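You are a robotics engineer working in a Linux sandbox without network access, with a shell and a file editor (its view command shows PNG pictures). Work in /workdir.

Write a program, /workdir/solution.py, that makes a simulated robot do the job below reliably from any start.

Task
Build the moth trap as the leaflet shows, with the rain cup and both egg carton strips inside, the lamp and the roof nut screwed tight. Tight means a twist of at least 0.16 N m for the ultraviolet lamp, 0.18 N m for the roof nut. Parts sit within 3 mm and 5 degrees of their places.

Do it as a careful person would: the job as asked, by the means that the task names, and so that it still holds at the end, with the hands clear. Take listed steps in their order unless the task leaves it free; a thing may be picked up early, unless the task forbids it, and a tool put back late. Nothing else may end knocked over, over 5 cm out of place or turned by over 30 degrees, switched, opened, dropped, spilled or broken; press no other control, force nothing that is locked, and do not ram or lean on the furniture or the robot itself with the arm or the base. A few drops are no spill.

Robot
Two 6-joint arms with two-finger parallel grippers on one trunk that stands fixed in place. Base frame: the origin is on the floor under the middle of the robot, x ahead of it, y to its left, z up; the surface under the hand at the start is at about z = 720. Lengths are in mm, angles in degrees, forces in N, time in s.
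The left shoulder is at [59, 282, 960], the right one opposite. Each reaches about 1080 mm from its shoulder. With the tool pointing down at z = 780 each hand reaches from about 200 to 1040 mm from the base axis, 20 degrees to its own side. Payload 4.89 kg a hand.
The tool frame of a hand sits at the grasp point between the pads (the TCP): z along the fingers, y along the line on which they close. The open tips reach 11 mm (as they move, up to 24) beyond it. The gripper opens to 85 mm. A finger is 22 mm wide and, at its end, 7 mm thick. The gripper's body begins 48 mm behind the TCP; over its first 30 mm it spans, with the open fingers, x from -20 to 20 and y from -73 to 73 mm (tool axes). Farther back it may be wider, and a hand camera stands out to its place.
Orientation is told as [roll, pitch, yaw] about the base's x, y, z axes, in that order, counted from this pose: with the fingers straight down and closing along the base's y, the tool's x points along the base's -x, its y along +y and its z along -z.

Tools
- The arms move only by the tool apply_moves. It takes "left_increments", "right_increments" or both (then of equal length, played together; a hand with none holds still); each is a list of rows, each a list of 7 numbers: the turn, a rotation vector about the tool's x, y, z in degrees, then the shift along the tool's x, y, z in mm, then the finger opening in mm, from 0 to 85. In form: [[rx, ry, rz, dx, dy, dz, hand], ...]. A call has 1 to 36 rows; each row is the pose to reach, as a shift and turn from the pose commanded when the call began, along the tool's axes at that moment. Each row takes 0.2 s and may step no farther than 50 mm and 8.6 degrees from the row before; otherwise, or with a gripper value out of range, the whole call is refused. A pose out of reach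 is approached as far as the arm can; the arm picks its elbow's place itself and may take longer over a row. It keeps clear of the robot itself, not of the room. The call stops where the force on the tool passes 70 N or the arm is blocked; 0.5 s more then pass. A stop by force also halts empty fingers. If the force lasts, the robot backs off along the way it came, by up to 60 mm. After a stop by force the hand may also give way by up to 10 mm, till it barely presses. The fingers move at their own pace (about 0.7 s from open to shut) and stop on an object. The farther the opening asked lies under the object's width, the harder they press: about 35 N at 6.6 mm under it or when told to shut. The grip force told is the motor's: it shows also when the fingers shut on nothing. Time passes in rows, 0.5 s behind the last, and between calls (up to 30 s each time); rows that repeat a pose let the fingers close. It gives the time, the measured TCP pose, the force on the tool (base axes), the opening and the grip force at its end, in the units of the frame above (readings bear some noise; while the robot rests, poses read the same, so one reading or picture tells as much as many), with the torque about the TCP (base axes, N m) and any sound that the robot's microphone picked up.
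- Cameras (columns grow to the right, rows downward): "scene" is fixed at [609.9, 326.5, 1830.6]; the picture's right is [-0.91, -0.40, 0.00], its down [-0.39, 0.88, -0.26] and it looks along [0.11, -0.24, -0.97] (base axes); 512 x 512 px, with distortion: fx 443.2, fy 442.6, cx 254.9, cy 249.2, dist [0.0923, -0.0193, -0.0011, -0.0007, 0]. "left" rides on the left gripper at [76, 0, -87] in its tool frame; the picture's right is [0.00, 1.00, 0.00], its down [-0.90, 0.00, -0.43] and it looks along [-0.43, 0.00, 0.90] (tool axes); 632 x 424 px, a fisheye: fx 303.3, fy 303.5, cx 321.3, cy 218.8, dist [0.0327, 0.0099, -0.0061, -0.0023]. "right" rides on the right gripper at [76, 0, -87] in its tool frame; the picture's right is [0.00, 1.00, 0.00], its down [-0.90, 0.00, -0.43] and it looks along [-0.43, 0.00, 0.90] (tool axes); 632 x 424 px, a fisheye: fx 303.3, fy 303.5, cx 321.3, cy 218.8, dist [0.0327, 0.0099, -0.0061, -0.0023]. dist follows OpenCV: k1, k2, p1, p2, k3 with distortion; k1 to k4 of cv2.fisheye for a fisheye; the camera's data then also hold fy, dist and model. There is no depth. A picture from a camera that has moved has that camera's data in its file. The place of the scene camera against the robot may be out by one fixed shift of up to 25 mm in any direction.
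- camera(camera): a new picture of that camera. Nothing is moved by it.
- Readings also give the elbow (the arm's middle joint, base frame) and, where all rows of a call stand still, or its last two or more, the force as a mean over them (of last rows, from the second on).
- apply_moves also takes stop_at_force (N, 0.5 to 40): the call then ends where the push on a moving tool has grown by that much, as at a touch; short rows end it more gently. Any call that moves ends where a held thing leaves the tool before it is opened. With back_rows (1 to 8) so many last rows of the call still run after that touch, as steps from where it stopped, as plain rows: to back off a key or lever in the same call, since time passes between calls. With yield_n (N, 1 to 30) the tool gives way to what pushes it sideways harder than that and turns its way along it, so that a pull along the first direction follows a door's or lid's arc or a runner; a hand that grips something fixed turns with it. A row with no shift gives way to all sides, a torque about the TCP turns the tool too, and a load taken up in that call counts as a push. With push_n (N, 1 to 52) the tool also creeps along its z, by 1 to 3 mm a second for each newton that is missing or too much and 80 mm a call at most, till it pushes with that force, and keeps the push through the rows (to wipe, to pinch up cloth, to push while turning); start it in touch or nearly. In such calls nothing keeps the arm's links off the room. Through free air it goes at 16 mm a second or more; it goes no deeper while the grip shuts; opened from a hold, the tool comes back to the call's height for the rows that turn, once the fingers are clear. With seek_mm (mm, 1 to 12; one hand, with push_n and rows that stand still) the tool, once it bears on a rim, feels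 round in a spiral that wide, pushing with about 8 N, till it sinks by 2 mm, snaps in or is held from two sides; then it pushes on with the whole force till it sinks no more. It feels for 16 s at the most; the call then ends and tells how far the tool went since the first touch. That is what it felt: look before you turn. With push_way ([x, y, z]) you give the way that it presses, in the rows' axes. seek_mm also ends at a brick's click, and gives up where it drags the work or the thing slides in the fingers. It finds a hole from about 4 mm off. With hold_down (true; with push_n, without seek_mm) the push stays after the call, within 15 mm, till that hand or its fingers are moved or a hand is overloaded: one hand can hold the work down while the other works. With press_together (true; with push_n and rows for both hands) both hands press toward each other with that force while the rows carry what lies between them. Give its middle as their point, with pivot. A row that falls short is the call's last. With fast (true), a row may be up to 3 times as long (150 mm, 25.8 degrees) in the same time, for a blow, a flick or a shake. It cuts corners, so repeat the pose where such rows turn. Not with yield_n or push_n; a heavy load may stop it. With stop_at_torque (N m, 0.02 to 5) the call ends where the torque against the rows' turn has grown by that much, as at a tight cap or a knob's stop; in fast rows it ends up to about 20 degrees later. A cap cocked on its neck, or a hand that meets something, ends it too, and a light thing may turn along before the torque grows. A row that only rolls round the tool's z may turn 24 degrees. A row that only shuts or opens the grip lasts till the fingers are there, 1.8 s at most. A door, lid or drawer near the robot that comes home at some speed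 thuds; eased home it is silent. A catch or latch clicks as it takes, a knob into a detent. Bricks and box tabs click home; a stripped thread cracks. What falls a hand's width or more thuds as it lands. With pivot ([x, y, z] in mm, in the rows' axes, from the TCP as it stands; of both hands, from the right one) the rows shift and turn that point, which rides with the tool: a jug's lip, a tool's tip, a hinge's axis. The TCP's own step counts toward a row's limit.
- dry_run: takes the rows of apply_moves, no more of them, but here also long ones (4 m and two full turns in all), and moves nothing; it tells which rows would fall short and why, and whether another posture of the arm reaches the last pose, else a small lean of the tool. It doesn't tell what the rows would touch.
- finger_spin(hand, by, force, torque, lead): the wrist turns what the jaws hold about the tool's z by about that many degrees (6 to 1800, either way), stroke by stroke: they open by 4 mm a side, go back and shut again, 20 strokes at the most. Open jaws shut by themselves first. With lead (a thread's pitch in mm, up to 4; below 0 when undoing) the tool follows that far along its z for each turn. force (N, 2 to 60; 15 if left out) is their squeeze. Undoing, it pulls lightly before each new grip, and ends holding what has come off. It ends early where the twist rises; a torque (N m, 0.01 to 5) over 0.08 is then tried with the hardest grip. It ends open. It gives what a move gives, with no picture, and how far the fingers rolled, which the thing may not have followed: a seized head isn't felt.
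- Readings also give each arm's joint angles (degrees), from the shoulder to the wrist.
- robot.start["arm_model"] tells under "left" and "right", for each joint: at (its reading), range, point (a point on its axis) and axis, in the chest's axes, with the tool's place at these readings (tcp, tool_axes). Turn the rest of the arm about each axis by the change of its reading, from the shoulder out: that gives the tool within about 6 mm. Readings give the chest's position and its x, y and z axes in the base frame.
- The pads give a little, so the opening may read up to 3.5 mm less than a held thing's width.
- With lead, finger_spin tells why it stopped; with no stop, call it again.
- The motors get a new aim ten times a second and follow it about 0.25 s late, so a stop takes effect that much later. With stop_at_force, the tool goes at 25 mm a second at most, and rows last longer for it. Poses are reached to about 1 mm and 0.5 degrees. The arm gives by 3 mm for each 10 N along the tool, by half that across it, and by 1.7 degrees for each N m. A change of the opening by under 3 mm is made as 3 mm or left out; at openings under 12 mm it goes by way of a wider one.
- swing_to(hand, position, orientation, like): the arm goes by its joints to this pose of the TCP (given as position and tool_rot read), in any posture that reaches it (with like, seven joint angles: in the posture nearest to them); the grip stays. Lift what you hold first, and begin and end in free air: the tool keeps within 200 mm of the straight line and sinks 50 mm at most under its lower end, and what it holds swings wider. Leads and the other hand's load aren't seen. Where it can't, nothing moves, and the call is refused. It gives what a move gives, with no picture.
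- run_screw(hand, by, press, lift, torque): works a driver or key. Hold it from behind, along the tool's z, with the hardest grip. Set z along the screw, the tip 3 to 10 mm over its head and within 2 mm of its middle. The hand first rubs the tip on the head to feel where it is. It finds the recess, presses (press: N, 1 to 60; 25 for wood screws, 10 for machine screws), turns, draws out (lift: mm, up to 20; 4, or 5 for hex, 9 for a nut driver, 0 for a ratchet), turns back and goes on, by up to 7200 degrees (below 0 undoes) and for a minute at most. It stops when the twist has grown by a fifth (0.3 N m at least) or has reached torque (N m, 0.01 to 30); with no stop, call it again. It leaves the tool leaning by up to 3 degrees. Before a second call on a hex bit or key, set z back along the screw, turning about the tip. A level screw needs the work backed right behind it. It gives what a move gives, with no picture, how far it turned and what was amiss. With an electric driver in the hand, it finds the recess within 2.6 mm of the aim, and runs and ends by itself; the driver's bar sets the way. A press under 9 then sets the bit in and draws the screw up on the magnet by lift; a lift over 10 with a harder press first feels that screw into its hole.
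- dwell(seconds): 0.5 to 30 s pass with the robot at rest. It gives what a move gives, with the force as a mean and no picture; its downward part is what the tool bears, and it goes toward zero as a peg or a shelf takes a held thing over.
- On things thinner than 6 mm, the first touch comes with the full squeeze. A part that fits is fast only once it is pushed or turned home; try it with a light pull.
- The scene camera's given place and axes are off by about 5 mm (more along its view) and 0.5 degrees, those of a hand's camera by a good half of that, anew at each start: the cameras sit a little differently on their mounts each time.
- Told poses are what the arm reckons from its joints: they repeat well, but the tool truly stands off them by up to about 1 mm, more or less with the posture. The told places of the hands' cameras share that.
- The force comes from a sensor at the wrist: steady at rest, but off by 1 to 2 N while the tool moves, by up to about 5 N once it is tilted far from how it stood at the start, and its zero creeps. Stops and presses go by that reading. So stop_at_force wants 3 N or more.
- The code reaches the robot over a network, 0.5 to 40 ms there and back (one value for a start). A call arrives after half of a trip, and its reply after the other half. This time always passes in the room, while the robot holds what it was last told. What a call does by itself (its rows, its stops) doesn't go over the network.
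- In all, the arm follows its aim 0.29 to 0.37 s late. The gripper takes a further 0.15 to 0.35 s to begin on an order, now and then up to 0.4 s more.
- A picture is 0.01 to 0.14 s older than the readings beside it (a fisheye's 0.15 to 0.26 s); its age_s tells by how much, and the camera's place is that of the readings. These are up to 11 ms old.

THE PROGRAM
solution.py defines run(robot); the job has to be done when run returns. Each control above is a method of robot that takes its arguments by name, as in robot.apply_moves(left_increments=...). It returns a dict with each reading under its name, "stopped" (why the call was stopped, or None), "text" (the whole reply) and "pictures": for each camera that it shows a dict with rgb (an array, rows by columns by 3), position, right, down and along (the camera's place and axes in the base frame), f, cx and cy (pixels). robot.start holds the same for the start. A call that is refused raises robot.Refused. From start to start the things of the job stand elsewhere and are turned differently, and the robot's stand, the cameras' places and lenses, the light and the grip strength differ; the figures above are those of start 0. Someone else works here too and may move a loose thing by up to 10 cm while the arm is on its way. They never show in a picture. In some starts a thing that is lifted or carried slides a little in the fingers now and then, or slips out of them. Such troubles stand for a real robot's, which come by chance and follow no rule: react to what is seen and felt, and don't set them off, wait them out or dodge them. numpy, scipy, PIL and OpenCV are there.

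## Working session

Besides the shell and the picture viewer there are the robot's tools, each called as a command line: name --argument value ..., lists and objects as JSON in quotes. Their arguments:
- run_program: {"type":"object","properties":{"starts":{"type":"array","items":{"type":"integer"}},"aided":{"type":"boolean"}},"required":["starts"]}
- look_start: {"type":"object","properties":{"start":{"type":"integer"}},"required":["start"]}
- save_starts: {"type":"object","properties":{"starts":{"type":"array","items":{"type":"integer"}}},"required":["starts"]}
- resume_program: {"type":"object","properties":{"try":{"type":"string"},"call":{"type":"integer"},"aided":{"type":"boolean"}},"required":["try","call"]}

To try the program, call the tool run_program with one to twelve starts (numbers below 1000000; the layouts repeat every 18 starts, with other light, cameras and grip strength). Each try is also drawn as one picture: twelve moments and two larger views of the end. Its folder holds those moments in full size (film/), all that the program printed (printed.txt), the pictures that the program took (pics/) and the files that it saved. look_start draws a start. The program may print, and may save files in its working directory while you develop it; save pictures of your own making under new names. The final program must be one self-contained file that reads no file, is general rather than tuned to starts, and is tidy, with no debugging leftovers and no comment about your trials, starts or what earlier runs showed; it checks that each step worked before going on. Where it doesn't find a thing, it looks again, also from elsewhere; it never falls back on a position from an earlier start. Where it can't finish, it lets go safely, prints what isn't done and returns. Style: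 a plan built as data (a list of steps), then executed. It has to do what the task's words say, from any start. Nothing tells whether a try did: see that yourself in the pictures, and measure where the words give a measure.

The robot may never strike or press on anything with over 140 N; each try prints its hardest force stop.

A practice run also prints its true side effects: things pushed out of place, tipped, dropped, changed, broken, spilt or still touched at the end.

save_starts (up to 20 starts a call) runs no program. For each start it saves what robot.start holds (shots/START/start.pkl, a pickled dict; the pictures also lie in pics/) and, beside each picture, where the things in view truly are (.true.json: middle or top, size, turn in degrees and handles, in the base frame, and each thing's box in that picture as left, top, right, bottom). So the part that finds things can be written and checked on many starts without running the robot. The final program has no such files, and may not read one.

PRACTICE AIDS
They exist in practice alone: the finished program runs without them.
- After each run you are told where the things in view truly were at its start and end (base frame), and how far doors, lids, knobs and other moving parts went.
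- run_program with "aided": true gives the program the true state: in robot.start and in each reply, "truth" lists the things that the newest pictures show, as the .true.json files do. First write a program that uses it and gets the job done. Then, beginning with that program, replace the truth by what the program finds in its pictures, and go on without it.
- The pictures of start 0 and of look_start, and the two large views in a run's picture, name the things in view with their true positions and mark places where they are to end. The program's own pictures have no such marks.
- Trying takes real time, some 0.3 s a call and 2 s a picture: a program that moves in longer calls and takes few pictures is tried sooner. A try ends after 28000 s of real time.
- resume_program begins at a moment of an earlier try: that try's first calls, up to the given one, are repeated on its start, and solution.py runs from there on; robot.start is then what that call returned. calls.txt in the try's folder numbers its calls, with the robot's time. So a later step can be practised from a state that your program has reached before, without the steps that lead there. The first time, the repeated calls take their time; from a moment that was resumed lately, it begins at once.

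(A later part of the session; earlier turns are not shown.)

```bash
cd /workdir; cat src/p3*.py src/p4*.py
```

```text
# ---------------------------------------------------------------- moving

MOST_STRETCH, MOST_ROLL = 808, 165  # what is asked at most of an arm's two long links, and of its wrist
MOST_LEAN, MOST_ROWS = 58, 36       # of the tool; of a call


class Hand:
    """One arm with its gripper and camera."""

    def __init__(self, robot, side):
        self.robot, self.side = robot, side
        self.sign = 1 if side == 'left' else -1
        self.shoulder = np.array([60.0, 420.0 * self.sign, 960.0])     # on the axis of its first joint
        self.lens = Lens()
        self.load = None            # the part that it holds
        self.grasp = None           # that part's pose in the tool frame
        self.grasp_seen = None      # and the pose that its edges show there
        self.source = None          # the tool's pose at which that part is where it came from
        self.opening = 85.0         # the opening last asked for
        self.blocked_at = None      # where it has met something unforeseen
        self.read(robot.start)

    def read(self, reply):
        roll, pitch, yaw = reply[self.side + '_tool_rot']
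        self.pose = upright(*reply[self.side + '_position'], yaw) @ turn(y=pitch) @ turn(x=roll) @ TOOL_DOWN
        self.gap = reply[self.side + '_finger_gap']
        self.grip_force = reply[self.side + '_finger_force']
        self.force = np.array(reply[self.side + '_force'])
        self.torque = np.array(reply[self.side + '_torque'])
        self.stopped = reply.get('stopped')
        if self.load:
            self.load.pose = self.pose @ self.grasp

    def call(self, control, **arguments):
        try:
            reply = getattr(self.robot, control)(**arguments)
        except self.robot.Refused as refusal:
            raise Trouble(f'the robot refused {control}: {refusal}') from refusal
        self.read(reply)
        if self.load and (self.grip_force < 4 or self.gap < 0.4 * self.load.grip.width):
            part, self.load = self.load, None
            part.fallen = True
            raise Lost(part, 'slipped out of the fingers')
        return reply

    def note_load(self, part, tool, seen):
        self.load, self.source = part, tool
        self.grasp, self.grasp_seen = inverse(tool) @ part.pose, inverse(tool) @ seen

    def note_slide(self, drop):
        """Notes that the load hangs so much lower in the fingers than it did."""
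        slide = inverse(self.pose) @ shift(z=-drop) @ self.pose
        self.grasp, self.grasp_seen = slide @ self.grasp, slide @ self.grasp_seen
        self.source = shift(z=drop) @ self.source
        self.load.pose = self.pose @ self.grasp

    def wrist(self, pose):
        """The wrist's three joints at this pose of the tool, from the tool inwards."""
        along = pose[:3, 2]
        first = pose[:3, 3] - 242 * along
        x, y, _ = first - self.shoulder
        heading = math.atan2(y, x) + self.sign * math.asin(min(1, 138 / math.hypot(x, y)))
        sideways = np.array([-math.sin(heading), math.cos(heading), 0])
        ahead = np.cross(along, sideways)
        second = first - 100 * ahead / np.linalg.norm(ahead)
        return first, second, second + 138 * self.sign * sideways

    def posture(self, pose):
        """How far the arm is stretched and the wrist is rolled at this pose of the tool."""
        first, second, third = self.wrist(pose)
        roll = math.atan2(np.cross(first - second, pose[:3, 0]) @ pose[:3, 2], (second - first) @ pose[:3, 0])
        return np.linalg.norm(third - self.shoulder), math.degrees(roll)

    def underside(self, pose):
        """Points under the wrist and the forearm at this pose of the tool."""
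        first, second, third = self.wrist(pose)
        span = np.linalg.norm(third - self.shoulder)
        elbow = (third + self.shoulder) / 2 + [0, 0, math.sqrt(max(0, 410 ** 2 - span ** 2 / 4))]
        line = np.vstack([np.linspace(a, b, count) for a, b, count in ((first, second, 3), (second, third, 4), (third, elbow, 10))])
        return (line[:, None] + lattice((-36, 36), (-36, 36), (-42, -42), spacing=36)).reshape(-1, 3)

    def reaches(self, pose, spare=0):
        stretch, roll = self.posture(pose)
        return stretch <= MOST_STRETCH - spare and abs(roll) <= MOST_ROLL - spare

    def drawn_in(self, pose, most=MOST_STRETCH):
        """The pose, shifted level towards the shoulder as far as the arm needs."""
        way = (self.shoulder - pose[:3, 3]) * [1, 1, 0]
        for _ in range(100):
            if self.posture(pose)[0] <= most:
                break
            pose = shift(*(4 * way / np.linalg.norm(way))) @ pose
        return pose

    def path(self, target, step):
        """Poses on the way to the target: straight as far as the arm reaches, and turning as the wrist allows."""
        start = self.pose
        (stretch, roll), (last_stretch, last_roll) = self.posture(start), self.posture(target)
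        (twist, tip), (last_twist, last_tip) = twist_and_tip(start), twist_and_tip(target)
        swing = last_roll - roll + wrap(last_twist - twist - last_roll + roll)
        way = (target - start)[:3, 3]

        def pose_at(share):
            attitude = turn(*(tip + share * (last_tip - tip))) @ tool_pose(0, 0, 0, twist + share * swing)
            return self.drawn_in(shift(*(start[:3, 3] + share * way)) @ attitude, max(MOST_STRETCH, stretch, last_stretch) + 2)
        count = max(1, math.ceil(np.linalg.norm(way) / step), math.ceil((abs(swing) + np.linalg.norm(last_tip - tip)) / 8))
        for count in range(count, 4 * count, 2):
            poses = [pose_at(share) for share in np.arange(count + 1) / count]
            if np.linalg.norm(np.diff(np.array(poses)[:, :3, 3], axis=0), axis=1).max() < 49:
                break
        return poses[1:]

    def play(self, poses, **options):
        """Runs through the poses in one call."""
        steps = [six_of(inverse(self.pose) @ pose) for pose in poses]
        rows = [[*map(float, step[3:]), *map(float, step[:3]), float(self.opening)] for step in steps]
        return self.call('apply_moves', **{self.side + '_increments': rows}, **options)

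    def move(self, target, step=45.0, **options):
        """Goes straight to the target; tells whether it went all the way."""
        for _ in range(8):
            poses = self.path(target, step)
            self.play((poses + [target])[:MOST_ROWS], **options)
            if self.stopped or len(poses) < MOST_ROWS:
                break
        return not self.stopped

    def go(self, target, step=45.0, **options):
        """Goes straight to the target, which must lie in free air."""
        for _ in range(2):
            if not self.move(target, step, **options):
                raise Blocked(self, f'was stopped: {self.stopped}')
            if np.linalg.norm((self.pose - target)[:3, 3]) < 4:
                return
        raise Trouble(f'the {self.side} arm fell short of its aim')

    def sink(self, target):
        """Goes down to a target among things, slowly enough to stop at a touch."""
        self.go(target, 10, stop_at_force=12)

    def rise(self, height, step=30.0):
        self.go(self.drawn_in(shift(z=height) @ self.pose), step)

    def set_opening(self, opening):
        self.opening = opening
        self.play([self.pose] * 2)

    def look(self):
        picture = self.robot.camera(camera=self.side)['pictures'][self.side]
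        return View(picture, self.lens, self.pose, self.gap)


# ---------------------------------------------------------------- the bench and what stands on it

KIT = ((TUB, 1), (LID, 1), (ROOF, 1), (CUP, 1), (NUT, 1), (LAMP, 1), (STRIP, 2))
# Places to look from, for the left hand (mirrored for the right): x, y, z, yaw, lean.
SURVEY = ((680, 340, 1020, 0, 2), (790, 330, 1000, 85, -8), (790, 330, 1000, -85, 0), (700, 70, 1000, 0, 0))
LOOKOUTS = ((870, 150, 980, -20, 8), (900, 420, 980, 0, 8), (640, 480, 1000, 10, -12), (620, 200, 1000, -15, -12),
            (760, 0, 1000, -60, -5), (820, 520, 1000, 70, -5))


def standing(pose, z):
    """The pose, set upright with its foot at z."""
    return upright(pose[0, 3], pose[1, 3], z, yaw_of(pose))


class Bench:
    """The two hands, and what is known about the parts on the table."""

    def __init__(self, robot):
        self.hands = [Hand(robot, 'left'), Hand(robot, 'right')]
        self.parts = []
        self.table = TABLE_GUESS
        self.table_room = None      # map: how far each spot of the table is from its edge or from foreign things

    def loose(self, shape):
        return [part for part in self.parts if part.shape is shape and not part.fitted]

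    def fitted(self, shape):
        return [part for part in self.parts if part.shape is shape and part.fitted]

    def besides(self, *parts):
        """The other parts that stand on the table or sit in the trap."""
        return [part for part in self.parts if part not in parts and not self.holder(part) and not part.fallen]

    def travel(self, hand, target):
        """Takes the hand to the target, high enough to clear what stands near its way."""
        for other in self.hands:
            home = tool_pose(480, 500 * other.sign, 1020, 0)
            if other is not hand and other.sign * (other.pose[1, 3] - target[1, 3]) < 480 and apart(other.pose, home) > 20:
                self.cruise(other, home)
        self.cruise(hand, target)

    def clear_level(self, hand, way, lean=0.0):
        """How high the tool must be at these places for it and its load to clear what stands there."""
        zones = [(140, -40), (80, tip_reach(hand.gap))]         # how far each part of the hand reaches out, and down
        if max(lean, tilt_of(hand.pose)) > 26:
            zones += [(140, 15), (300, -60)]
        if hand.load:
            points = carried(hand.grasp, corners(hand.load.shape.solids))
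            if hand.load.fallen:
                zones.append(np.linalg.norm(points, axis=1).max() + [14, 0])
            else:
                zones.append((np.linalg.norm(hand.load.shape.half) + 14, hand.pose[2, 3] - hand.load.bottom))
        level = self.table + max(hang for _, hang in zones) + 12
        for part in self.besides():
            distance = level_distance(part.shape.half, carried(inverse(part.pose), way)).min()
            level = max([level] + [part.top + hang + 18 for radius, hang in zones if distance < radius])
        return level

    def cruise(self, hand, target):
        way = np.array([hand.pose] + hand.path(target, 15))[:, :3, 3]
        level = max(way[0, 2], way[-1, 2], self.clear_level(hand, way, tilt_of(target)))
        step = 25 if hand.load else 45
        if level > way[0, 2] + 4:
            hand.rise(level - way[0, 2], step)
        if level > way[-1, 2] + 4:
            hand.go(hand.drawn_in(shift(z=level - way[-1, 2]) @ target), step)
        if way[-1, 2] < self.clear_level(hand, way[-1:], tilt_of(target)) - 4:
            hand.sink(target)
        else:
            hand.go(target, step)

    def look_from(self, hand, place):
        x, y, z, yaw, lean = place
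        self.travel(hand, hand.drawn_in(tool_pose(x, y * hand.sign, z, yaw * hand.sign, lean)))
        return hand.look()

    def spot(self, views, shape, count=1, area=FIELD):
        """Adds up to count parts of this kind that the views show standing on the table."""
        z = self.table + shape.stands
        fits = detect(views, shape, z, area, count, self.parts)
        self.parts += [Part(shape, standing(found.pose, z)) for found in fits]
        return len(fits)

    def spot_rack(self, views, lamp):
        """Adds the rack and its vanes, which stand in a row beside the lamp."""
        z = self.table + VANE.stands
        guesses = [upright(*lamp.pose[:2, 3], z, yaw) @ shift(y=-RACK_SOCKET) for yaw in range(0, 360, 4)]
        found = max((fit(best_views(views, ROW, guess, 2), ROW, guess, STANDING, 5, [lamp]) for guess in guesses),
                    key=lambda f: f.support * f.score)
        if found.good and apart(found.pose @ shift(y=RACK_SOCKET), lamp.pose) < 8:
            self.parts += [Part(VANE, standing(found.pose, z) @ shift(y=y)) for y in RACK_SLOTS]
            self.parts.append(Part(RACK, standing(found.pose, self.table)))

    def spot_kit(self, views):
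        """Adds what the views show of the parts that are still missing; tells whether all are known."""
        for shape, count in KIT:
            if len(self.loose(shape)) < count:
                self.spot(views, shape, count - len(self.loose(shape)))
        if self.loose(LAMP) and not self.loose(RACK):
            self.spot_rack(views, self.loose(LAMP)[0])
        return bool(self.loose(RACK)) and all(len(self.loose(shape)) == count for shape, count in KIT)

    def survey(self):
        """Looks over the table, finds the parts and works out how the cameras sit."""
        views = {hand: [self.look_from(hand, place) for place in SURVEY] for hand in self.hands}
        for own in views.values():
            learn_table_colour(own)
            find_pads(own)
        every = [view for own in views.values() for view in own]
        self.spot_kit(every)
        marks = [part for part in self.parts if part.shape in (TUB, LID, ROOF, CUP, NUT, LAMP)]
        self.table = np.mean([calibrate(own, marks, self.table) for own in views.values()])
        for part in self.parts:
            part.pose = standing(part.pose, self.table + part.shape.stands)
        for place, hand in [(place, hand) for place in LOOKOUTS for hand in self.hands]:
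            if self.spot_kit(every):
                break
            every.append(self.look_from(hand, place))
        self.map_table(every)

    def map_table(self, views):
        """Maps the table: the wide, smooth stretch of its colour, with the gaps that the parts leave in it."""
        speck, bulge = np.ones((9, 9), np.uint8), np.ones((21, 121), np.uint8)
        masks = [np.uint8(view.from_above(self.table, FIELD, 'wood')[1] > 0.5) for view in views]
        wood = np.max([cv2.morphologyEx(mask, cv2.MORPH_OPEN, speck) for mask in masks], axis=0)
        cells = np.dstack([*(np.indices(wood.shape) + 0.5) * CELL, np.zeros(wood.shape)]) + [FIELD[0], FIELD[2], 0]
        for part in self.parts:
            wood |= level_distance(part.shape.half, carried(inverse(part.pose), cells)) < 15 + 0.25 * part.shape.height
        wood = cv2.morphologyEx(wood, cv2.MORPH_CLOSE, speck)
        wood = np.pad(wood[1:-1, 1:-1], 1)
        wood &= cv2.morphologyEx(np.uint8(binary_fill_holes(wood)), cv2.MORPH_OPEN, bulge, borderValue=0)
        self.table_room = cv2.distanceTransform(wood, cv2.DIST_L2, 5) * CELL

    def on_table(self, points):
        """How far the points are from the table's edge and from foreign things."""
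        cells = ((points[..., :2] - [FIELD[0], FIELD[2]]) / CELL).astype(int).clip(0, np.array(self.table_room.shape) - 1)
        return self.table_room[cells[..., 0], cells[..., 1]]

    def find(self, shape):
        """A loose part of this kind; if none is known, it is looked for from one place after another."""
        views = []
        for place, hand in [(place, hand) for place in LOOKOUTS + SURVEY for hand in self.hands]:
            if self.loose(shape):
                break
            views.append(self.look_from(hand, place))
            self.spot(views, shape)
        if not self.loose(shape):
            raise Trouble(f'the {shape.name} was not found')
        return self.loose(shape)[0]

    def holder(self, part):
        return next((hand for hand in self.hands if hand.load is part), None)

    def nearest_hand(self, pose):
        return min(self.hands, key=lambda hand: math.hypot(*(pose[:2, 3] - hand.shoulder[:2])))

    def measure_rack(self, views):
        rack = self.loose(RACK)[0]
        found = fit(views, RACK, rack.pose, STANDING, 12, self.besides(rack))
        if found.good and found.count > 50:
            self.note_seen(rack, found.pose, self.table)

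    def look_round(self, x, y, height):
        """Three views of a place, from different sides."""
        hand, views = self.nearest_hand(shift(x, y)), []
        hand.opening = 85
        for swing in (0, 70, -70):
            tool = hand.drawn_in(tool_pose(x, y, self.table + height, math.degrees(math.atan2(y - hand.shoulder[1], x)) + swing))
            self.travel(hand, hand.drawn_in(shift(z=max(0, self.clear_level(hand, tool[None, :3, 3]) - tool[2, 3])) @ tool))
            views.append(hand.look())
        return views

    def measure_round(self, place):
        """Measures afresh what stands round this place."""
        views = self.look_round(*place[:2, 3], 260)
        free = [part for part in self.besides() if not part.fitted and part.shape not in (RACK, VANE, LAMP)]
        for part in (self.fitted(LID) or self.fitted(TUB)) + free:
            x, y, z = part.pose[:3, 3]
            if apart(part.pose, place) < 330:
                for found in detect(views, part.shape, z, (x - 160, x + 160, y - 160, y + 160), 1, self.besides(part)):
                    self.note_seen(part, found.pose, z)

    def find_standing(self, views, part, area):
        """The best fit of a lost part that stands upright: where it was before, on the table or on another part."""
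        others = self.besides(part)
        before = fit(views, part.shape, part.pose if part.fitted else part.origin, NEAR, 5, others)
        fits = [before] if before.good else []
        if part.shape is not VANE:
            level = detect(views, part.shape, part.pose[2, 3] if part.fitted else self.table, area, 1, others)
            fits += [f for f in level if self.on_table(f.pose[:3, 3]) > 0]
            for under in [other for other in others if other.shape.deck and not part.fitted]:
                on_top = detect(views, part.shape, under.pose[2, 3] + under.shape.deck, area, 1, self.besides(part, under))
                fits += [f for f in on_top if level_distance(under.shape.half, (inverse(under.pose) @ f.pose)[:3, 3]) < 0]
        return max((f for f in fits if f.count > 70), key=lambda f: f.score, default=None)

    def locate(self, views, part, x, y):
        """Finds a lost part in the views of a place, standing or fallen; tells whether it was there."""
        area, others = (x - 240, x + 240, y - 240, y + 240), self.besides(part)
        stands = self.find_standing(views, part, area)
        if not part.fitted and not (stands and stands.support > part.shape.proof + 0.2):
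            fits = detect_fallen(views, part.shape, self.table, area, others, lambda points: self.on_table(points) > 2)
            lies = max(fits, key=lambda f: f.score, default=None)
            if lies and not (stands and stands.score > 0.85 * lies.score):
                part.pose, part.lost, part.fallen = lies.pose, False, True
                if part.shape is VANE and tilt_of(part.pose) < 3 and abs(part.bottom - self.table - VANE.stands) < 3:
                    part.pose, part.fallen = upright(*part.middle[:2], self.table + VANE.stands, yaw_of(part.pose)), False
                return True
        if stands:
            self.note_seen(part, stands.pose, stands.pose[2, 3])
            part.lost = part.fallen = False
        return bool(stands)

    def search(self, part):
        """Looks for a lost part, first where it was last seen and then all over the table; gives the views of it."""
        last = part.middle[:2]
        elsewhere = sorted(lattice((700, 900), (-520, 620), spacing=290), key=lambda place: np.linalg.norm(place - last))
        if not (part.fitted or part.fallen):
            part.origin, part.fallen = part.pose, True
        for x, y in [last] + elsewhere:
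            for _ in range(2):          # what is seen from afar is looked at again from over it
                views = self.look_round(x, y, 185 + part.shape.half[0])
                if not self.locate(views, part, x, y):
                    break
                if not part.fallen or math.dist(part.middle[:2], (x, y)) < 120:
                    return views
                x, y = part.middle[:2]
        raise Lost(part, 'was not found again')

    def shift_part(self, part, pose):
        """Notes a new pose for a part; what is fitted to it goes along."""
        change = pose @ inverse(part.pose)
        for moved in [p for p in self.parts if p.fitted] if part.fitted else [part]:
            moved.pose = change @ moved.pose

    def note_seen(self, part, pose, z):
        """Notes where a part was seen to stand; of the headings that look alike, it keeps the nearest to its last."""
        turned = wrap(yaw_of(pose) - yaw_of(part.pose), part.shape.period) if part.shape.period else 0
        self.shift_part(part, upright(*pose[:2, 3], z, yaw_of(part.pose) + turned))

    def look(self, hand):
        """Takes a picture, and measures in it whether the hand's load has slid."""
        view = hand.look()
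        if hand.load and hand.load.shape is not VANE and not hand.load.fallen:      # a vane is seen edge on
            seen = view.tool @ hand.grasp_seen
            fits = [fit([view], hand.load.shape, shift(z=-drop) @ seen, SLID, 3.5, self.besides()) for drop in range(0, 16, 2)]
            found = max(fits, key=lambda f: f.score)
            drop = seen[2, 3] - found.pose[2, 3]
            if drop > 1.5 and found.good and (found.score > 1.1 * fits[0].score or seen[2, 3] - fits[0].pose[2, 3] > 1.5):
                hand.note_slide(drop)
        if hand.load:
            view.held = Part(hand.load.shape, hand.load.pose)
        return view

    def look_down_on(self, hand, part, tool, aside=0.0):
        """Looks at a part with the hand turned and as high as at this pose, but with the camera over
        the part's middle (along the fingers), or so far beside it, as nearly as the arm can."""
        way = part.middle - (tool @ hand.lens.mount)[:3, 3]
        way -= tool[:3, 2] * way[2] / tool[2, 2]
        sideways = tool[:3, 1] * math.copysign(aside, tool[:3, 1] @ (hand.shoulder - tool[:3, 3]))
        tool = hand.drawn_in(shift(*(way + sideways)) @ tool)
        self.travel(hand, hand.drawn_in(shift(z=max(0, self.clear_level(hand, tool[None, :3, 3]) - tool[2, 3])) @ tool))
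        return self.look(hand)

    def refine(self, views, part):
        """Measures a part closely from two sides; tells whether it stands where it was last seen."""
        others = self.besides(part)
        near = fit(views[-1:], part.shape, part.pose, UPRIGHT, 5, others)
        if near.expected > 40 and near.support < 0.44:
            return False
        found = fit(views, part.shape, part.pose, UPRIGHT, 3.5, others)
        if found.good:
            self.note_seen(part, found.pose, found.pose[2, 3])
        return found.good

    def follow(self, view, part):
        """Measures a part that someone may have moved; tells how far it is from where it was last seen."""
        before, others = part.pose, self.besides(part)
        found = max((fit([view], part.shape, before, UPRIGHT, span, others) for span in (8, 3.5)), key=lambda f: f.score)
        if found.support < 0.75 and part.shape is not VANE:
            x, y, z = before[:3, 3]
            for elsewhere in detect([view], part.shape, z, (x - 160, x + 160, y - 160, y + 160), 1, others):
                if elsewhere.score > 1.15 * found.score and self.on_table(elsewhere.pose[:3, 3]) > 0:
                    found = elsewhere
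        if not found.good:
            raise Lost(part, 'is not where it was')
        self.note_seen(part, found.pose, before[2, 3])
        return apart(before, part.pose)
```

```bash
cd /workdir; cat src/p5*.py
```

```text
# ---------------------------------------------------------------- picking up and putting down

HIGH_LOOK, LOW_LOOK = 110, 32       # how far over the grip the hand stops to look
SPIRAL = [0.65 * k ** 0.5 * np.array([math.cos(2.4 * k), math.sin(2.4 * k)]) for k in range(16)]


def grips(grip, leans):
    """Tool poses, in the part's frame, at which the fingers can shut on it."""
    def height(lean):           # of the pads' middle, with their lowest corner as high as the tips should be
        return grip.tips + 11 * (abs(math.sin(math.radians(lean))) + abs(math.cos(math.radians(lean))))
    return [turn(z=yaw) @ tool_pose(0, offset, height(lean), 0, lean) @ shift(z=11 - tip_reach(grip.width))
            for lean in leans for yaw in grip.yaws for offset in grip.offsets]


def far_grips(part):
    """Grips with the hand leaning well over, in which it reaches farthest."""
    hold = replace(part.grip, yaws=Grip.yaws) if part.shape is LID else part.grip       # its hub is round
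    return grips(hold, (-16, 16, -24, 24, -32, 32, -40, 40))


def likenesses(shape, pose):
    """The poses in which the part would look the same."""
    return [pose @ turn(z=yaw) for yaw in np.arange(0, 360, shape.period or 30)]


def effort(bench, hand, part, tool, headroom, opening=None):
    """How awkward it is to bring the hand down to this pose; infinite where it cannot be done.
    Until the part is gripped, some room is kept in reserve."""
    reserve = 0 if hand.load is part else 3
    if -tool[2, 2] < math.cos(math.radians(MOST_LEAN + 3 - reserve)) or not hand.reaches(shift(z=headroom) @ tool, reserve):
        return math.inf
    points = gripper_points(part.grip.opening if opening is None else opening)
    if carried(tool, points[points[:, 2] < -15])[:, 2].min() < bench.table + 5 + reserve:
        return math.inf
    points = np.vstack([carried(tool, points)] + [hand.underside(tool)] * (tilt_of(tool) > 20))
    room = room_around(points, bench.besides(part))
    if room < 1 + reserve * (not part.fallen):
        return math.inf
    return 0.04 * abs(hand.posture(tool)[1]) + 0.5 * tilt_of(tool) + 0.01 * tilt_of(tool) ** 2 + 2 * max(0, 16 - room)


@dataclass
class Goal:
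    """Where a part may be put."""
    poses: list
    headroom: float = 45        # from how far over them the part comes down


def best_pose(bench, hand, part, grasp, goal):
    """The least effort with which the part, so held, can be put at the goal, and its pose then."""
    efforts = [effort(bench, hand, part, pose @ inverse(grasp), goal.headroom) for pose in goal.poses]
    return min(efforts), goal.poses[int(np.argmin(efforts))]


def choose_grip(bench, part, options, goal, hands=None):
    """The hand and the grip that suit best both for taking the part and for putting it at the goal."""
    ways = sorted(((effort(bench, hand, part, part.pose @ grip, HIGH_LOOK), index, hand, grip)
                   for hand in hands or bench.hands for index, grip in enumerate(options)), key=lambda way: way[:2])
    least, best = math.inf, None
    for taking, _, hand, grip in ways:
        if taking < least:
            total = taking + best_pose(bench, hand, part, inverse(grip), goal)[0]
            if total < least:
                least, best = total, (hand, grip)
    return best


def approach(bench, hand, part, grip):
    """Brings the open hand down round the part, measuring it on the way; tells whether it kept its place."""
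    hand.opening = 85
    high = bench.look_down_on(hand, part, shift(z=HIGH_LOOK) @ part.pose @ grip, 70 * (part.shape is VANE))
    if bench.follow(high, part) > 15:
        return False
    hand.opening = max(part.grip.opening, 50)
    bench.travel(hand, shift(z=LOW_LOOK + 16 * (part.shape is TUB)) @ part.pose @ grip)
    if not bench.refine([high, bench.look(hand)], part):
        return False
    hand.opening = part.grip.opening
    hand.go(shift(z=LOW_LOOK) @ part.pose @ grip)
    hand.move(part.pose @ grip, 3, stop_at_force=6)
    if np.linalg.norm((hand.pose - part.pose @ grip)[:3, 3]) > 3:
        raise Blocked(hand, f'does not get round the {part.shape.name}')
    return True


def shut_on(bench, hand, part, grip):
    """Shuts the fingers on the part, which they centre and square, and notes how it sits."""
    hold = part.grip
    for extra in (0, 3, 6):         # farther only if they hardly press
        hand.set_opening(max(0, hold.width - hold.squeeze - extra))
        if hand.grip_force > 10:
            break
    if abs(hand.gap - hold.width) > min(3.7, 0.6 * hold.width):
        raise Lost(part, 'is not between the fingers')
    view = hand.look()
    squared = standing(view.tool @ inverse(grip), part.pose[2, 3])
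    along = upright(0, 0, 0, yaw_of(view.tool))[:3, 0]
    part.pose = shift(*along * (along @ (part.pose - squared)[:3, 3])) @ squared
    seen = fit([view], part.shape, part.pose, SLID, 3.5, bench.besides(part)).pose
    part.origin = part.pose
    hand.note_load(part, view.tool, seen)


def let_go(hand, part):
    hand.load = None
    hand.set_opening(max(part.grip.opening, min(85, hand.gap + 3.5)))
    if part.grip is VANE.grip:
        hand.set_opening(6)         # the pads stand it upright if it leans in its slot
    hand.go(shift(z=LOW_LOOK + 10) @ hand.pose, 8)


def take(bench, part, options, goal, hands=None):
    """Shuts a hand on the part and gives that hand; None if no grip suits."""
    for _ in range(4):
        choice = choose_grip(bench, part, options, goal, hands)
        if not choice:
            return None
        hand, grip = choice
        if approach(bench, hand, part, grip):
            shut_on(bench, hand, part, grip)
            return hand
    raise Trouble(f'the {part.shape.name} does not keep still')


def lift(hand, height):
    hand.go(shift(z=height) @ hand.pose, 5, stop_at_force=40)


def hold_at(hand, pose, step=20.0):
    """Brings the load to this pose."""
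    hand.go(pose @ inverse(hand.grasp), step)


def free_spots(bench, part, patch, keep_clear=(), roomy=32):
    """Clear spots of the table for a patch of points, near the part and within easy reach; best first."""
    spots = lattice((580, 940), (-560, 620), (bench.table, bench.table), spacing=15)
    points = spots[:, None] + patch
    others = bench.besides(part) + list(keep_clear)
    gaps = [level_distance(other.shape.half, carried(inverse(other.pose), points)).min(1) for other in others]
    clearances = [gap - 0.15 * other.shape.height for gap, other in zip(gaps, others)]
    room = np.min([bench.on_table(points).min(1) + 10] + clearances, axis=0)
    hand = bench.holder(part) or bench.nearest_hand(part.pose)
    reach = np.linalg.norm((spots - hand.shoulder)[:, :2], axis=1)
    cost = 0.1 * np.linalg.norm(spots - part.middle, axis=1) + 2 * (reach - 850).clip(0) + 3 * (roomy - room).clip(0)
    cost += sum(10 * (150 - gap).clip(0) for gap, other in zip(gaps, others) if other.lost)     # it may now stand there
    cost[(room < 11) | (reach > 895)] = math.inf
    best = []
    while len(best) < 10 and cost.min() < math.inf:
        best.append(shift(*spots[cost.argmin()]))
        cost[np.linalg.norm(spots - best[-1][:3, 3], axis=1) < 70] = math.inf
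    if not best:
        raise Trouble(f'there is no room for the {part.shape.name}')
    return best


def resting_place(bench, part, keep_clear=()):
    """Where a loose part can stand: a vane in an empty slot of the rack, any other on the table."""
    if part.shape is VANE:
        slots = [bench.loose(RACK)[0].pose @ shift(0, y, VANE.stands) for y in RACK_SLOTS]
        vanes = [other for other in bench.besides(part) if other.shape is VANE]
        return Goal([pose for slot in slots for pose in likenesses(VANE, slot) if all(apart(slot, v.pose) > 20 for v in vanes)], 60)
    if part.fallen:
        spots = free_spots(bench, part, footprint((np.linalg.norm(part.shape.half),), np.eye(4)), roomy=50)
        return Goal([spot @ turn(z=yaw) for spot in spots for yaw in range(0, 360, 30)])
    heading, hand = turn(z=yaw_of(part.pose)), bench.holder(part)
    spots = free_spots(bench, part, footprint(part.shape.half, heading), keep_clear)
    goals = [Goal(likenesses(part.shape, spot @ heading)) for spot in spots]
    return next((goal for goal in goals if hand and best_pose(bench, hand, part, hand.grasp, goal)[0] < math.inf), goals[0])


def ring(radius, count):
    return [(radius * math.cos(a), radius * math.sin(a)) for a in np.arange(count) * 2 * np.pi / count]


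def lower(hand, home, force):
    """Lowers the load until it meets this force; gives how far it then is over its home."""
    hand.move(shift(z=-7 - 0.3 * force) @ home @ inverse(hand.grasp), 1.0, stop_at_force=force)
    height = hand.load.pose[2, 3] - home[2, 3]
    for _ in range(4):
        if force > 15 and hand.force[2] > 6:        # fingers that open under a hard push drag the work along
            hand.play([shift(z=0.3 * hand.force[2]) @ hand.pose] * 2)
    return height


@dataclass
class Socket:
    """How a part goes into its place.  The heights are counted from where it ends."""
    rim: float                  # at which it would rest on the rim
    inside: float = 4           # under which it is past the rim
    force: float = 5            # that takes it there
    slack: float = 4            # how far it may slide in the fingers unseen
    feel: bool = True           # it can be set on the rim without tipping in the fingers
    thin: bool = False          # the rim is so thin that it must be laid across it


def over_rim(hand, socket, home):
    """A pose near home from which the load cannot go in."""
    if socket.thin:
        turned = [home @ turn(z=angle) for angle in (-25, 25)]
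        return min(turned, key=lambda pose: abs(hand.posture(pose @ inverse(hand.grasp))[1]))
    return shift(*(5 * (home if hand.load.shape is VANE else hand.pose)[:3, 1])) @ home


def feel_in(hand, socket, home):
    """Lowers the load past the rim.  If it stops too high, a touch on the rim tells whether it has slid
    in the fingers, and then it is tried round about."""
    hold_at(hand, shift(z=socket.rim + socket.slack + 2) @ home)
    if lower(hand, home, socket.force) < socket.inside:
        return
    if socket.feel:
        hand.rise(socket.rim + 6, 3)
        beside = over_rim(hand, socket, home)
        hold_at(hand, shift(z=hand.load.pose[2, 3] - beside[2, 3]) @ beside)
        hand.note_slide(lower(hand, beside, 4) + (beside - home)[2, 3] - socket.rim)
        for offset in SPIRAL:
            hand.rise(max(3, socket.rim + 3 - (hand.load.pose - home)[2, 3]), 2)
            hold_at(hand, shift(z=socket.rim + 3) @ home @ shift(*offset))
            if lower(hand, home @ shift(*offset), socket.force) < socket.inside:
                return
    raise Trouble(f'the {hand.load.shape.name} does not go into its place')


def rack_vane(bench, hand, slot):
    """Lowers the held vane, one corner first, into a slot of the rack; gives the vane's pose there."""
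    rack, cant = bench.loose(RACK)[0], shift(z=2) @ turn(y=4)
    if slot[2, 2] < 0:
        slot, hand.grasp = slot @ END_FOR_END, hand.grasp @ END_FOR_END
    slot = inverse(rack.pose) @ slot
    bench.travel(hand, shift(z=45) @ rack.pose @ slot @ cant @ inverse(hand.grasp))
    view = hand.look()
    if hand.load.fallen:
        held = max((fit([view], VANE, view.tool @ hand.grasp, LOOSE / 2, span) for span in (5, 8)), key=lambda f: f.score)
        if held.support > 0.8:
            hand.grasp = inverse(view.tool) @ held.pose
    view.held = Part(VANE, view.tool @ hand.grasp)
    bench.measure_rack([view])
    feel_in(hand, Socket(RACK.height - VANE.stands, inside=7, force=6, slack=22), rack.pose @ slot @ cant)
    return rack.pose @ slot


def put_down(bench, hand, goal):
    """Puts the load at the goal, on the table or in the rack, or else where it came from; and lets it go."""
    part = hand.load
    least, spot = best_pose(bench, hand, part, hand.grasp, goal)
    if least == math.inf:
        spot = hand.source @ hand.grasp
    if part.shape is VANE and tilt_of(spot) < 1:
        spot = rack_vane(bench, hand, spot)
    else:
        bench.travel(hand, shift(z=20) @ spot @ inverse(hand.grasp))
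        bench.look(hand)
        hand.move(shift(z=-8) @ spot @ inverse(hand.grasp), 1.0, stop_at_force=4)
    let_go(hand, part)
    part.pose, part.lost = spot, part.fallen
    if spot[2, 2] > 0.999:
        part.origin = spot


def set_aside(bench, part, keep_clear=()):
    """Moves a loose part to a clear spot within easy reach."""
    goal = resting_place(bench, part, keep_clear)
    hand = take(bench, part, grips(part.grip, (0, -8, 8, -16, 16, -24, 24)), goal) or take(bench, part, far_grips(part), goal)
    if not hand:
        if part.shape in (CUP, STRIP, NUT):
            drag_out(bench, part)
        raise Lost(part, 'cannot be gripped')
    lift(hand, 20)
    put_down(bench, hand, resting_place(bench, part, keep_clear))
    bench.follow(hand.look(), part)


# ---------------------------------------------------------------- picking up what has fallen

def settle(bench, part):
    """Makes the pose of a fallen part level, and sets it on the table, where it nearly is so."""
    normal, middle = part.pose[:3, 1] * np.sign(part.pose[2, 1]), part.middle
    if part.shape is VANE and normal[2] > math.cos(math.radians(3)):
        part.pose = shift(*middle) @ turn(*np.degrees(np.cross(normal, [0, 0, 1]))) @ shift(*-middle) @ part.pose
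    if part.bottom < bench.table + 3:
        part.pose = shift(z=bench.table - part.bottom) @ part.pose


def upwards(part, tool, height):
    """A step of the tool that gains this height.  At a strip it first keeps off the foot, where the cones are wider."""
    axis = part.pose[:3, 2] * (part.grip is BY_ANY_CONE)
    level, slant = axis * [1, 1, 0], max(0, -axis[2] - max(0, tool[:3, 2] @ axis))
    return [0, 0, height] + min(height, 30) * slant * level / max(level @ level, 0.1)


def clear_of_floor(part, grip):
    """The grip, raised until the finger tips stay over what the part lies on."""
    tool = part.pose @ grip
    floor = part.bottom + 2
    if part.shape is VANE:
        floor = max(part.bottom + 0.5, (tool @ shift(z=tip_reach(part.grip.width) - 11))[2, 3] - 5)
    lack = max(0, floor - carried(tool, finger_tips(part.grip.width))[:, 2].min())
    return inverse(part.pose) @ shift(*upwards(part, tool, lack)) @ tool


def backed_off(part, grip, height):
    """The tool on its way to a fallen part: so far back from the grip, square to the line on which the fingers close.
    At a lying cone the fingers come down beyond its narrow end, and then slide onto it."""
    tool = part.pose @ clear_of_floor(part, grip)
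    way = upwards(part, tool, height) + part.pose[:3, 2] * [13, 13, 0] * (part.grip is BY_ANY_CONE and height > 0)
    return shift(*(way - (way @ tool[:3, 1]) * tool[:3, 1])) @ tool


def worth_trying(bench, part, grip, margin):
    """Whether the hand can come down to this grip with this margin, and has not failed there before."""
    tool = part.pose @ grip
    if -tool[2, 2] < math.cos(math.radians(MOST_LEAN)) or abs(tool[2, 1]) > 0.53:
        return False
    if any(np.linalg.norm((tool - old)[:3, 2:] * [60, 1]) < 15 and abs(tool[:3, 1] @ old[:3, 1]) > 0.94 for old in part.failed):
        return False
    way = [backed_off(part, grip, height) for height in (0, 2, 10, 20, 30)]
    clouds = (gripper_points(part.grip.opening, spacing) for spacing in (11, 4))    # a wall may pass between coarse points
    return all(room_around(np.vstack([carried(pose, cloud) for pose in way]), bench.besides(part)) > margin for cloud in clouds)


def grips_as_it_lies(part):
    """The grips by which a fallen part can be stood up."""
    if part.shape is STRIP and part.pose[2, 2] < -0.65:     # its foot covers the cones
        return []
    if part.shape in (LID, ROOF):       # by the round hub
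        options = grips(replace(part.grip, yaws=Grip.yaws), range(-32, 33, 8))
    else:
        options = grips(part.grip, range(-180, 180, 4 if part.shape.period else 8))
    aslant = [grip for grip in options if abs(grip[2, 2]) < 0.8]
    alongs = {VANE: (12, -22), LAMP: (-15, -30, -40, -50, -62)}.get(part.shape, ())
    options += [shift(z=along) @ grip for grip in aslant for along in alongs]
    return options + [END_FOR_END @ grip for grip in options if part.shape is VANE]


def grips_by_a_corner(part):
    """Grips in which only a corner of the finger tips takes a cone of a lying strip, from above."""
    if part.shape is not STRIP:
        return []
    hold = part.grip
    turns = [tool_pose(0, 0, 0, yaw, lean * sign) for yaw in hold.yaws for sign in (-1, 1) for lean in range(72, 137, 4)]
    return [shift(x, 2 * np.sign(part.pose[2, 1]), hold.tips) @ way @ shift(11 * np.sign(way[2, 0]), 0, -tip_reach(hold.width))
            for x in hold.offsets for way in turns]


def grips_anyhow(part):
    """Grips round the middle of a small part, or across a strip, whichever way it lies."""
    reach = tip_reach(part.grip.width)
    if part.shape is STRIP:
        turns = [turn(x=roll) @ tool_pose(0, 0, 0, yaw, lean)
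                 for roll, lean in lattice((0, 345), (-90, 90), spacing=15) for yaw in (0, 180)]
        return [shift(x, 0, 19) @ way @ shift(z=6 + 9 * max(0, -way[2, 2]) - reach) for x in CONES for way in turns]
    return [inverse(part.pose) @ tool_pose(*part.middle, yaw, lean) @ turn(x=side) @ shift(z=8 - reach)
            for yaw, lean, side in lattice((0, 345), (-15, 30), (-30, 30), spacing=15) if part.shape in (CUP, NUT)]


def set_on_table(bench, part, spot, attitude):
    """The pose in which the part, in this attitude, touches the table with its middle over the spot."""
    pose = spot @ attitude @ shift(z=-part.shape.height / 2)
    return shift(z=bench.table - Part(part.shape, pose).bottom) @ pose


def open_spots(bench, part):
    size = math.hypot(part.shape.height / 2, part.shape.half[0])
    spots = free_spots(bench, part, footprint((size,), np.eye(4)), roomy=70)
    return [spot @ turn(z=yaw) for spot in spots for yaw in range(0, 360, 30)]


def open_place(bench, part):
    """Poses on the open table in which the part lies as it does now."""
    return Goal([set_on_table(bench, part, spot, shift(*-part.pose[:3, 3]) @ part.pose) for spot in open_spots(bench, part)[:36]])


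def lying_place(bench, part):
    """Poses on the open table in which the part lies so that it can be stood up."""
    turning = grips(replace(part.grip, yaws=(90, 270), offsets=(0,)), (-54, -36, 36, 54))

    def awkwardness(pose):
        laid = replace(part, pose=pose)
        efforts = [effort(bench, bench.nearest_hand(pose), laid, pose @ clear_of_floor(laid, grip), HIGH_LOOK) for grip in turning]
        return np.minimum(sorted(efforts)[:2], 200).sum()
    poses = [set_on_table(bench, part, spot, turn(x=tilt)) for spot in open_spots(bench, part) for tilt in (-90, 90)]
    return Goal(sorted(poses, key=awkwardness)[:40])


def reach_fallen(hand, part, grip):
    """Feels down until the open fingers are round a fallen part."""
    stages = ((30, 5, 6), (2 if part.grip is BY_ANY_CONE else 10, 3, 5), (-3 * (part.shape is VANE), 0.7, 4))
    if not all(hand.move(backed_off(part, grip, height), step, stop_at_force=force) for height, step, force in stages):
        if hand.pose[2, 3] > backed_off(part, grip, 8)[2, 3] and hand.grip_force < 0.8:     # else it is wedged between the fingers
            raise Lost(part, 'cannot be reached')
        floor = carried(hand.pose, finger_tips(hand.gap))[:, 2].min()
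        if part.shape is VANE and abs(floor - part.bottom) < 4:
            part.pose = shift(z=floor - part.bottom) @ part.pose
        hand.play([shift(z=0.4 + floor - carried(hand.pose, finger_tips(part.grip.width))[:, 2].min()) @ hand.pose] * 2)


def pick_up_fallen(bench, hand, part, grip, views):
    """Measures a fallen part once more from near by, grips it, and lifts it if it is as light as it should be."""
    hand.opening = 85
    part.failed.append(part.pose @ grip)
    bench.travel(hand, backed_off(part, grip, 70))
    found = fit(views + [hand.look()], part.shape, part.pose, LOOSE, 5, bench.besides(part))
    if not found.good:
        raise Lost(part, 'is not where it was')
    spin = six_of(inverse(part.pose) @ found.pose)[5] * (not part.shape.period)
    part.pose = found.pose @ turn(z=-spin)
    settle(bench, part)
    hand.set_opening(part.grip.opening)
    unloaded = hand.force[2]
    reach_fallen(hand, part, grip)
    hand.set_opening(max(0, part.grip.width - part.grip.squeeze))
    if hand.grip_force < 8 and part.shape is not VANE:      # the fingers may be round a thinner bit of it
        hand.set_opening(max(0, 0.6 * part.grip.width - part.grip.squeeze))
    if hand.grip_force < 8:
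        raise Lost(part, 'is not between the fingers')
    hand.note_load(part, hand.pose, part.pose)
    lift(hand, 9)
    if unloaded - hand.force[2] > 5.5:
        hand.go(hand.source, 2)
        let_go(hand, part)
        raise Lost(part, 'is caught on something')
    part.failed.pop()
    lift(hand, 21)


def choose_drag(bench, part):
    """The way into the open for a part that is hemmed in or far off, and a hand and a pose to draw it along there."""
    def room(way):
        spots = np.linspace(way / 6, way, 6) + [*part.middle[:2], bench.table]
        spare_reach = 950 - np.linalg.norm((spots - bench.nearest_hand(part.pose).shoulder)[:, :2], axis=1)
        return sum(min(room_around(spot[None], bench.besides(part)), bench.on_table(spot) - 40, spare, 70)
                   for spot, spare in zip(spots, spare_reach))

    spots = [part.middle + x * part.pose[:3, 0] for x in (CONES if part.shape is STRIP else [0])]
    touches = [tool_pose(*spot, yaw, lean) @ shift(z=-tip_reach(0))
               for spot in spots for yaw, lean in lattice((0, 345), (-56, 56), spacing=14)]
    ways = sorted(np.pad(ring(90, 16), ((0, 0), (0, 1))), key=room, reverse=True)[:5]
    if part.shape is STRIP and abs(part.pose[2, 2]) < 0.6:      # drawn towards its foot, it rolls upright
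        ways.insert(0, part.pose[:3, 2] * [-52, -52, 0])
    turns = len(part.failed) % len(ways)
    for way in ways[turns:] + ways[:turns]:
        choices = [(max(effort(bench, hand, part, shift(*share * way) @ tool, 60, opening=0) for share in (0, 0.5, 1)), hand, tool)
                   for hand in bench.hands for tool in touches]
        least, hand, tool = min(choices, key=lambda choice: choice[0])
        if least < math.inf:
            return way, hand, tool
    raise Lost(part, 'cannot be gripped where it lies')


def drag_out(bench, part):
    """Presses the shut fingers lightly on a part that cannot be gripped, and draws it out into the open."""
    way, hand, tool = choose_drag(bench, part)
    part.failed.append(tool)
    hand.opening = 0
    bench.travel(hand, shift(z=20 + part.middle[2] - part.bottom) @ tool)
    for share in (0, 1 / 3, 2 / 3):
        hand.move(shift(*share * way) @ shift(z=-12) @ tool, 1.5, stop_at_force=4)
        if not hand.move(shift(*way / 3) @ shift(z=-1) @ hand.pose, 4, stop_at_force=12):
            break
        hand.rise(2)
    hand.rise(30, 8)
    part.pose = shift(*way) @ part.pose


def stand_up(bench, part, views):
    """Stands a fallen part up; where that cannot be done in one move, takes it to where it can."""
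    if not part.shape.period:       # round: its x axis is put level
        part.pose = part.pose @ turn(z=math.degrees(math.atan2(-part.pose[2, 0], part.pose[2, 1])))
    settle(bench, part)
    ways = (({VANE: BY_ITS_EDGES, STRIP: BY_ANY_CONE}, grips_as_it_lies, (resting_place, lying_place, open_place)),
            ({STRIP: CROSSWISE}, grips_anyhow, (open_place,)),
            ({STRIP: PINCHED}, grips_by_a_corner, (lying_place, open_place)))
    for margin, (holds, kind, places) in product((4, 1), ways):
        part.hold = holds.get(part.shape)
        options = [grip for grip in kind(part) if worth_trying(bench, part, grip, margin)]
        raised = [clear_of_floor(part, grip) for grip in options]
        for place in places if options else ():
            goal = place(bench, part)
            goal.poses += [pose @ END_FOR_END for pose in goal.poses if part.shape is VANE]
            choice = choose_grip(bench, part, raised, goal)
            if choice:
                hand, grip = choice
                pick_up_fallen(bench, hand, part, next(plain for plain, high in zip(options, raised) if high is grip), views)
                put_down(bench, hand, goal)
                return
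    drag_out(bench, part)


def retrieve(bench, part):
    """Finds a lost part, and sees to it that it stands where it can be taken."""
    if part.shape is VANE:
        bench.measure_rack(bench.look_round(*bench.loose(RACK)[0].middle[:2], 200))
    for _ in range(5):
        views = bench.search(part)
        if not part.fallen:
            return
        for tub in bench.fitted(TUB):
            if part.shape in (CUP, STRIP) and apart(tub.pose, part.pose) < 150:     # it may have been nudged
                bench.locate(views, tub, *tub.pose[:2, 3])
        part.lost = True
        stand_up(bench, part, views)
    raise Lost(part, 'does not stay upright')
```

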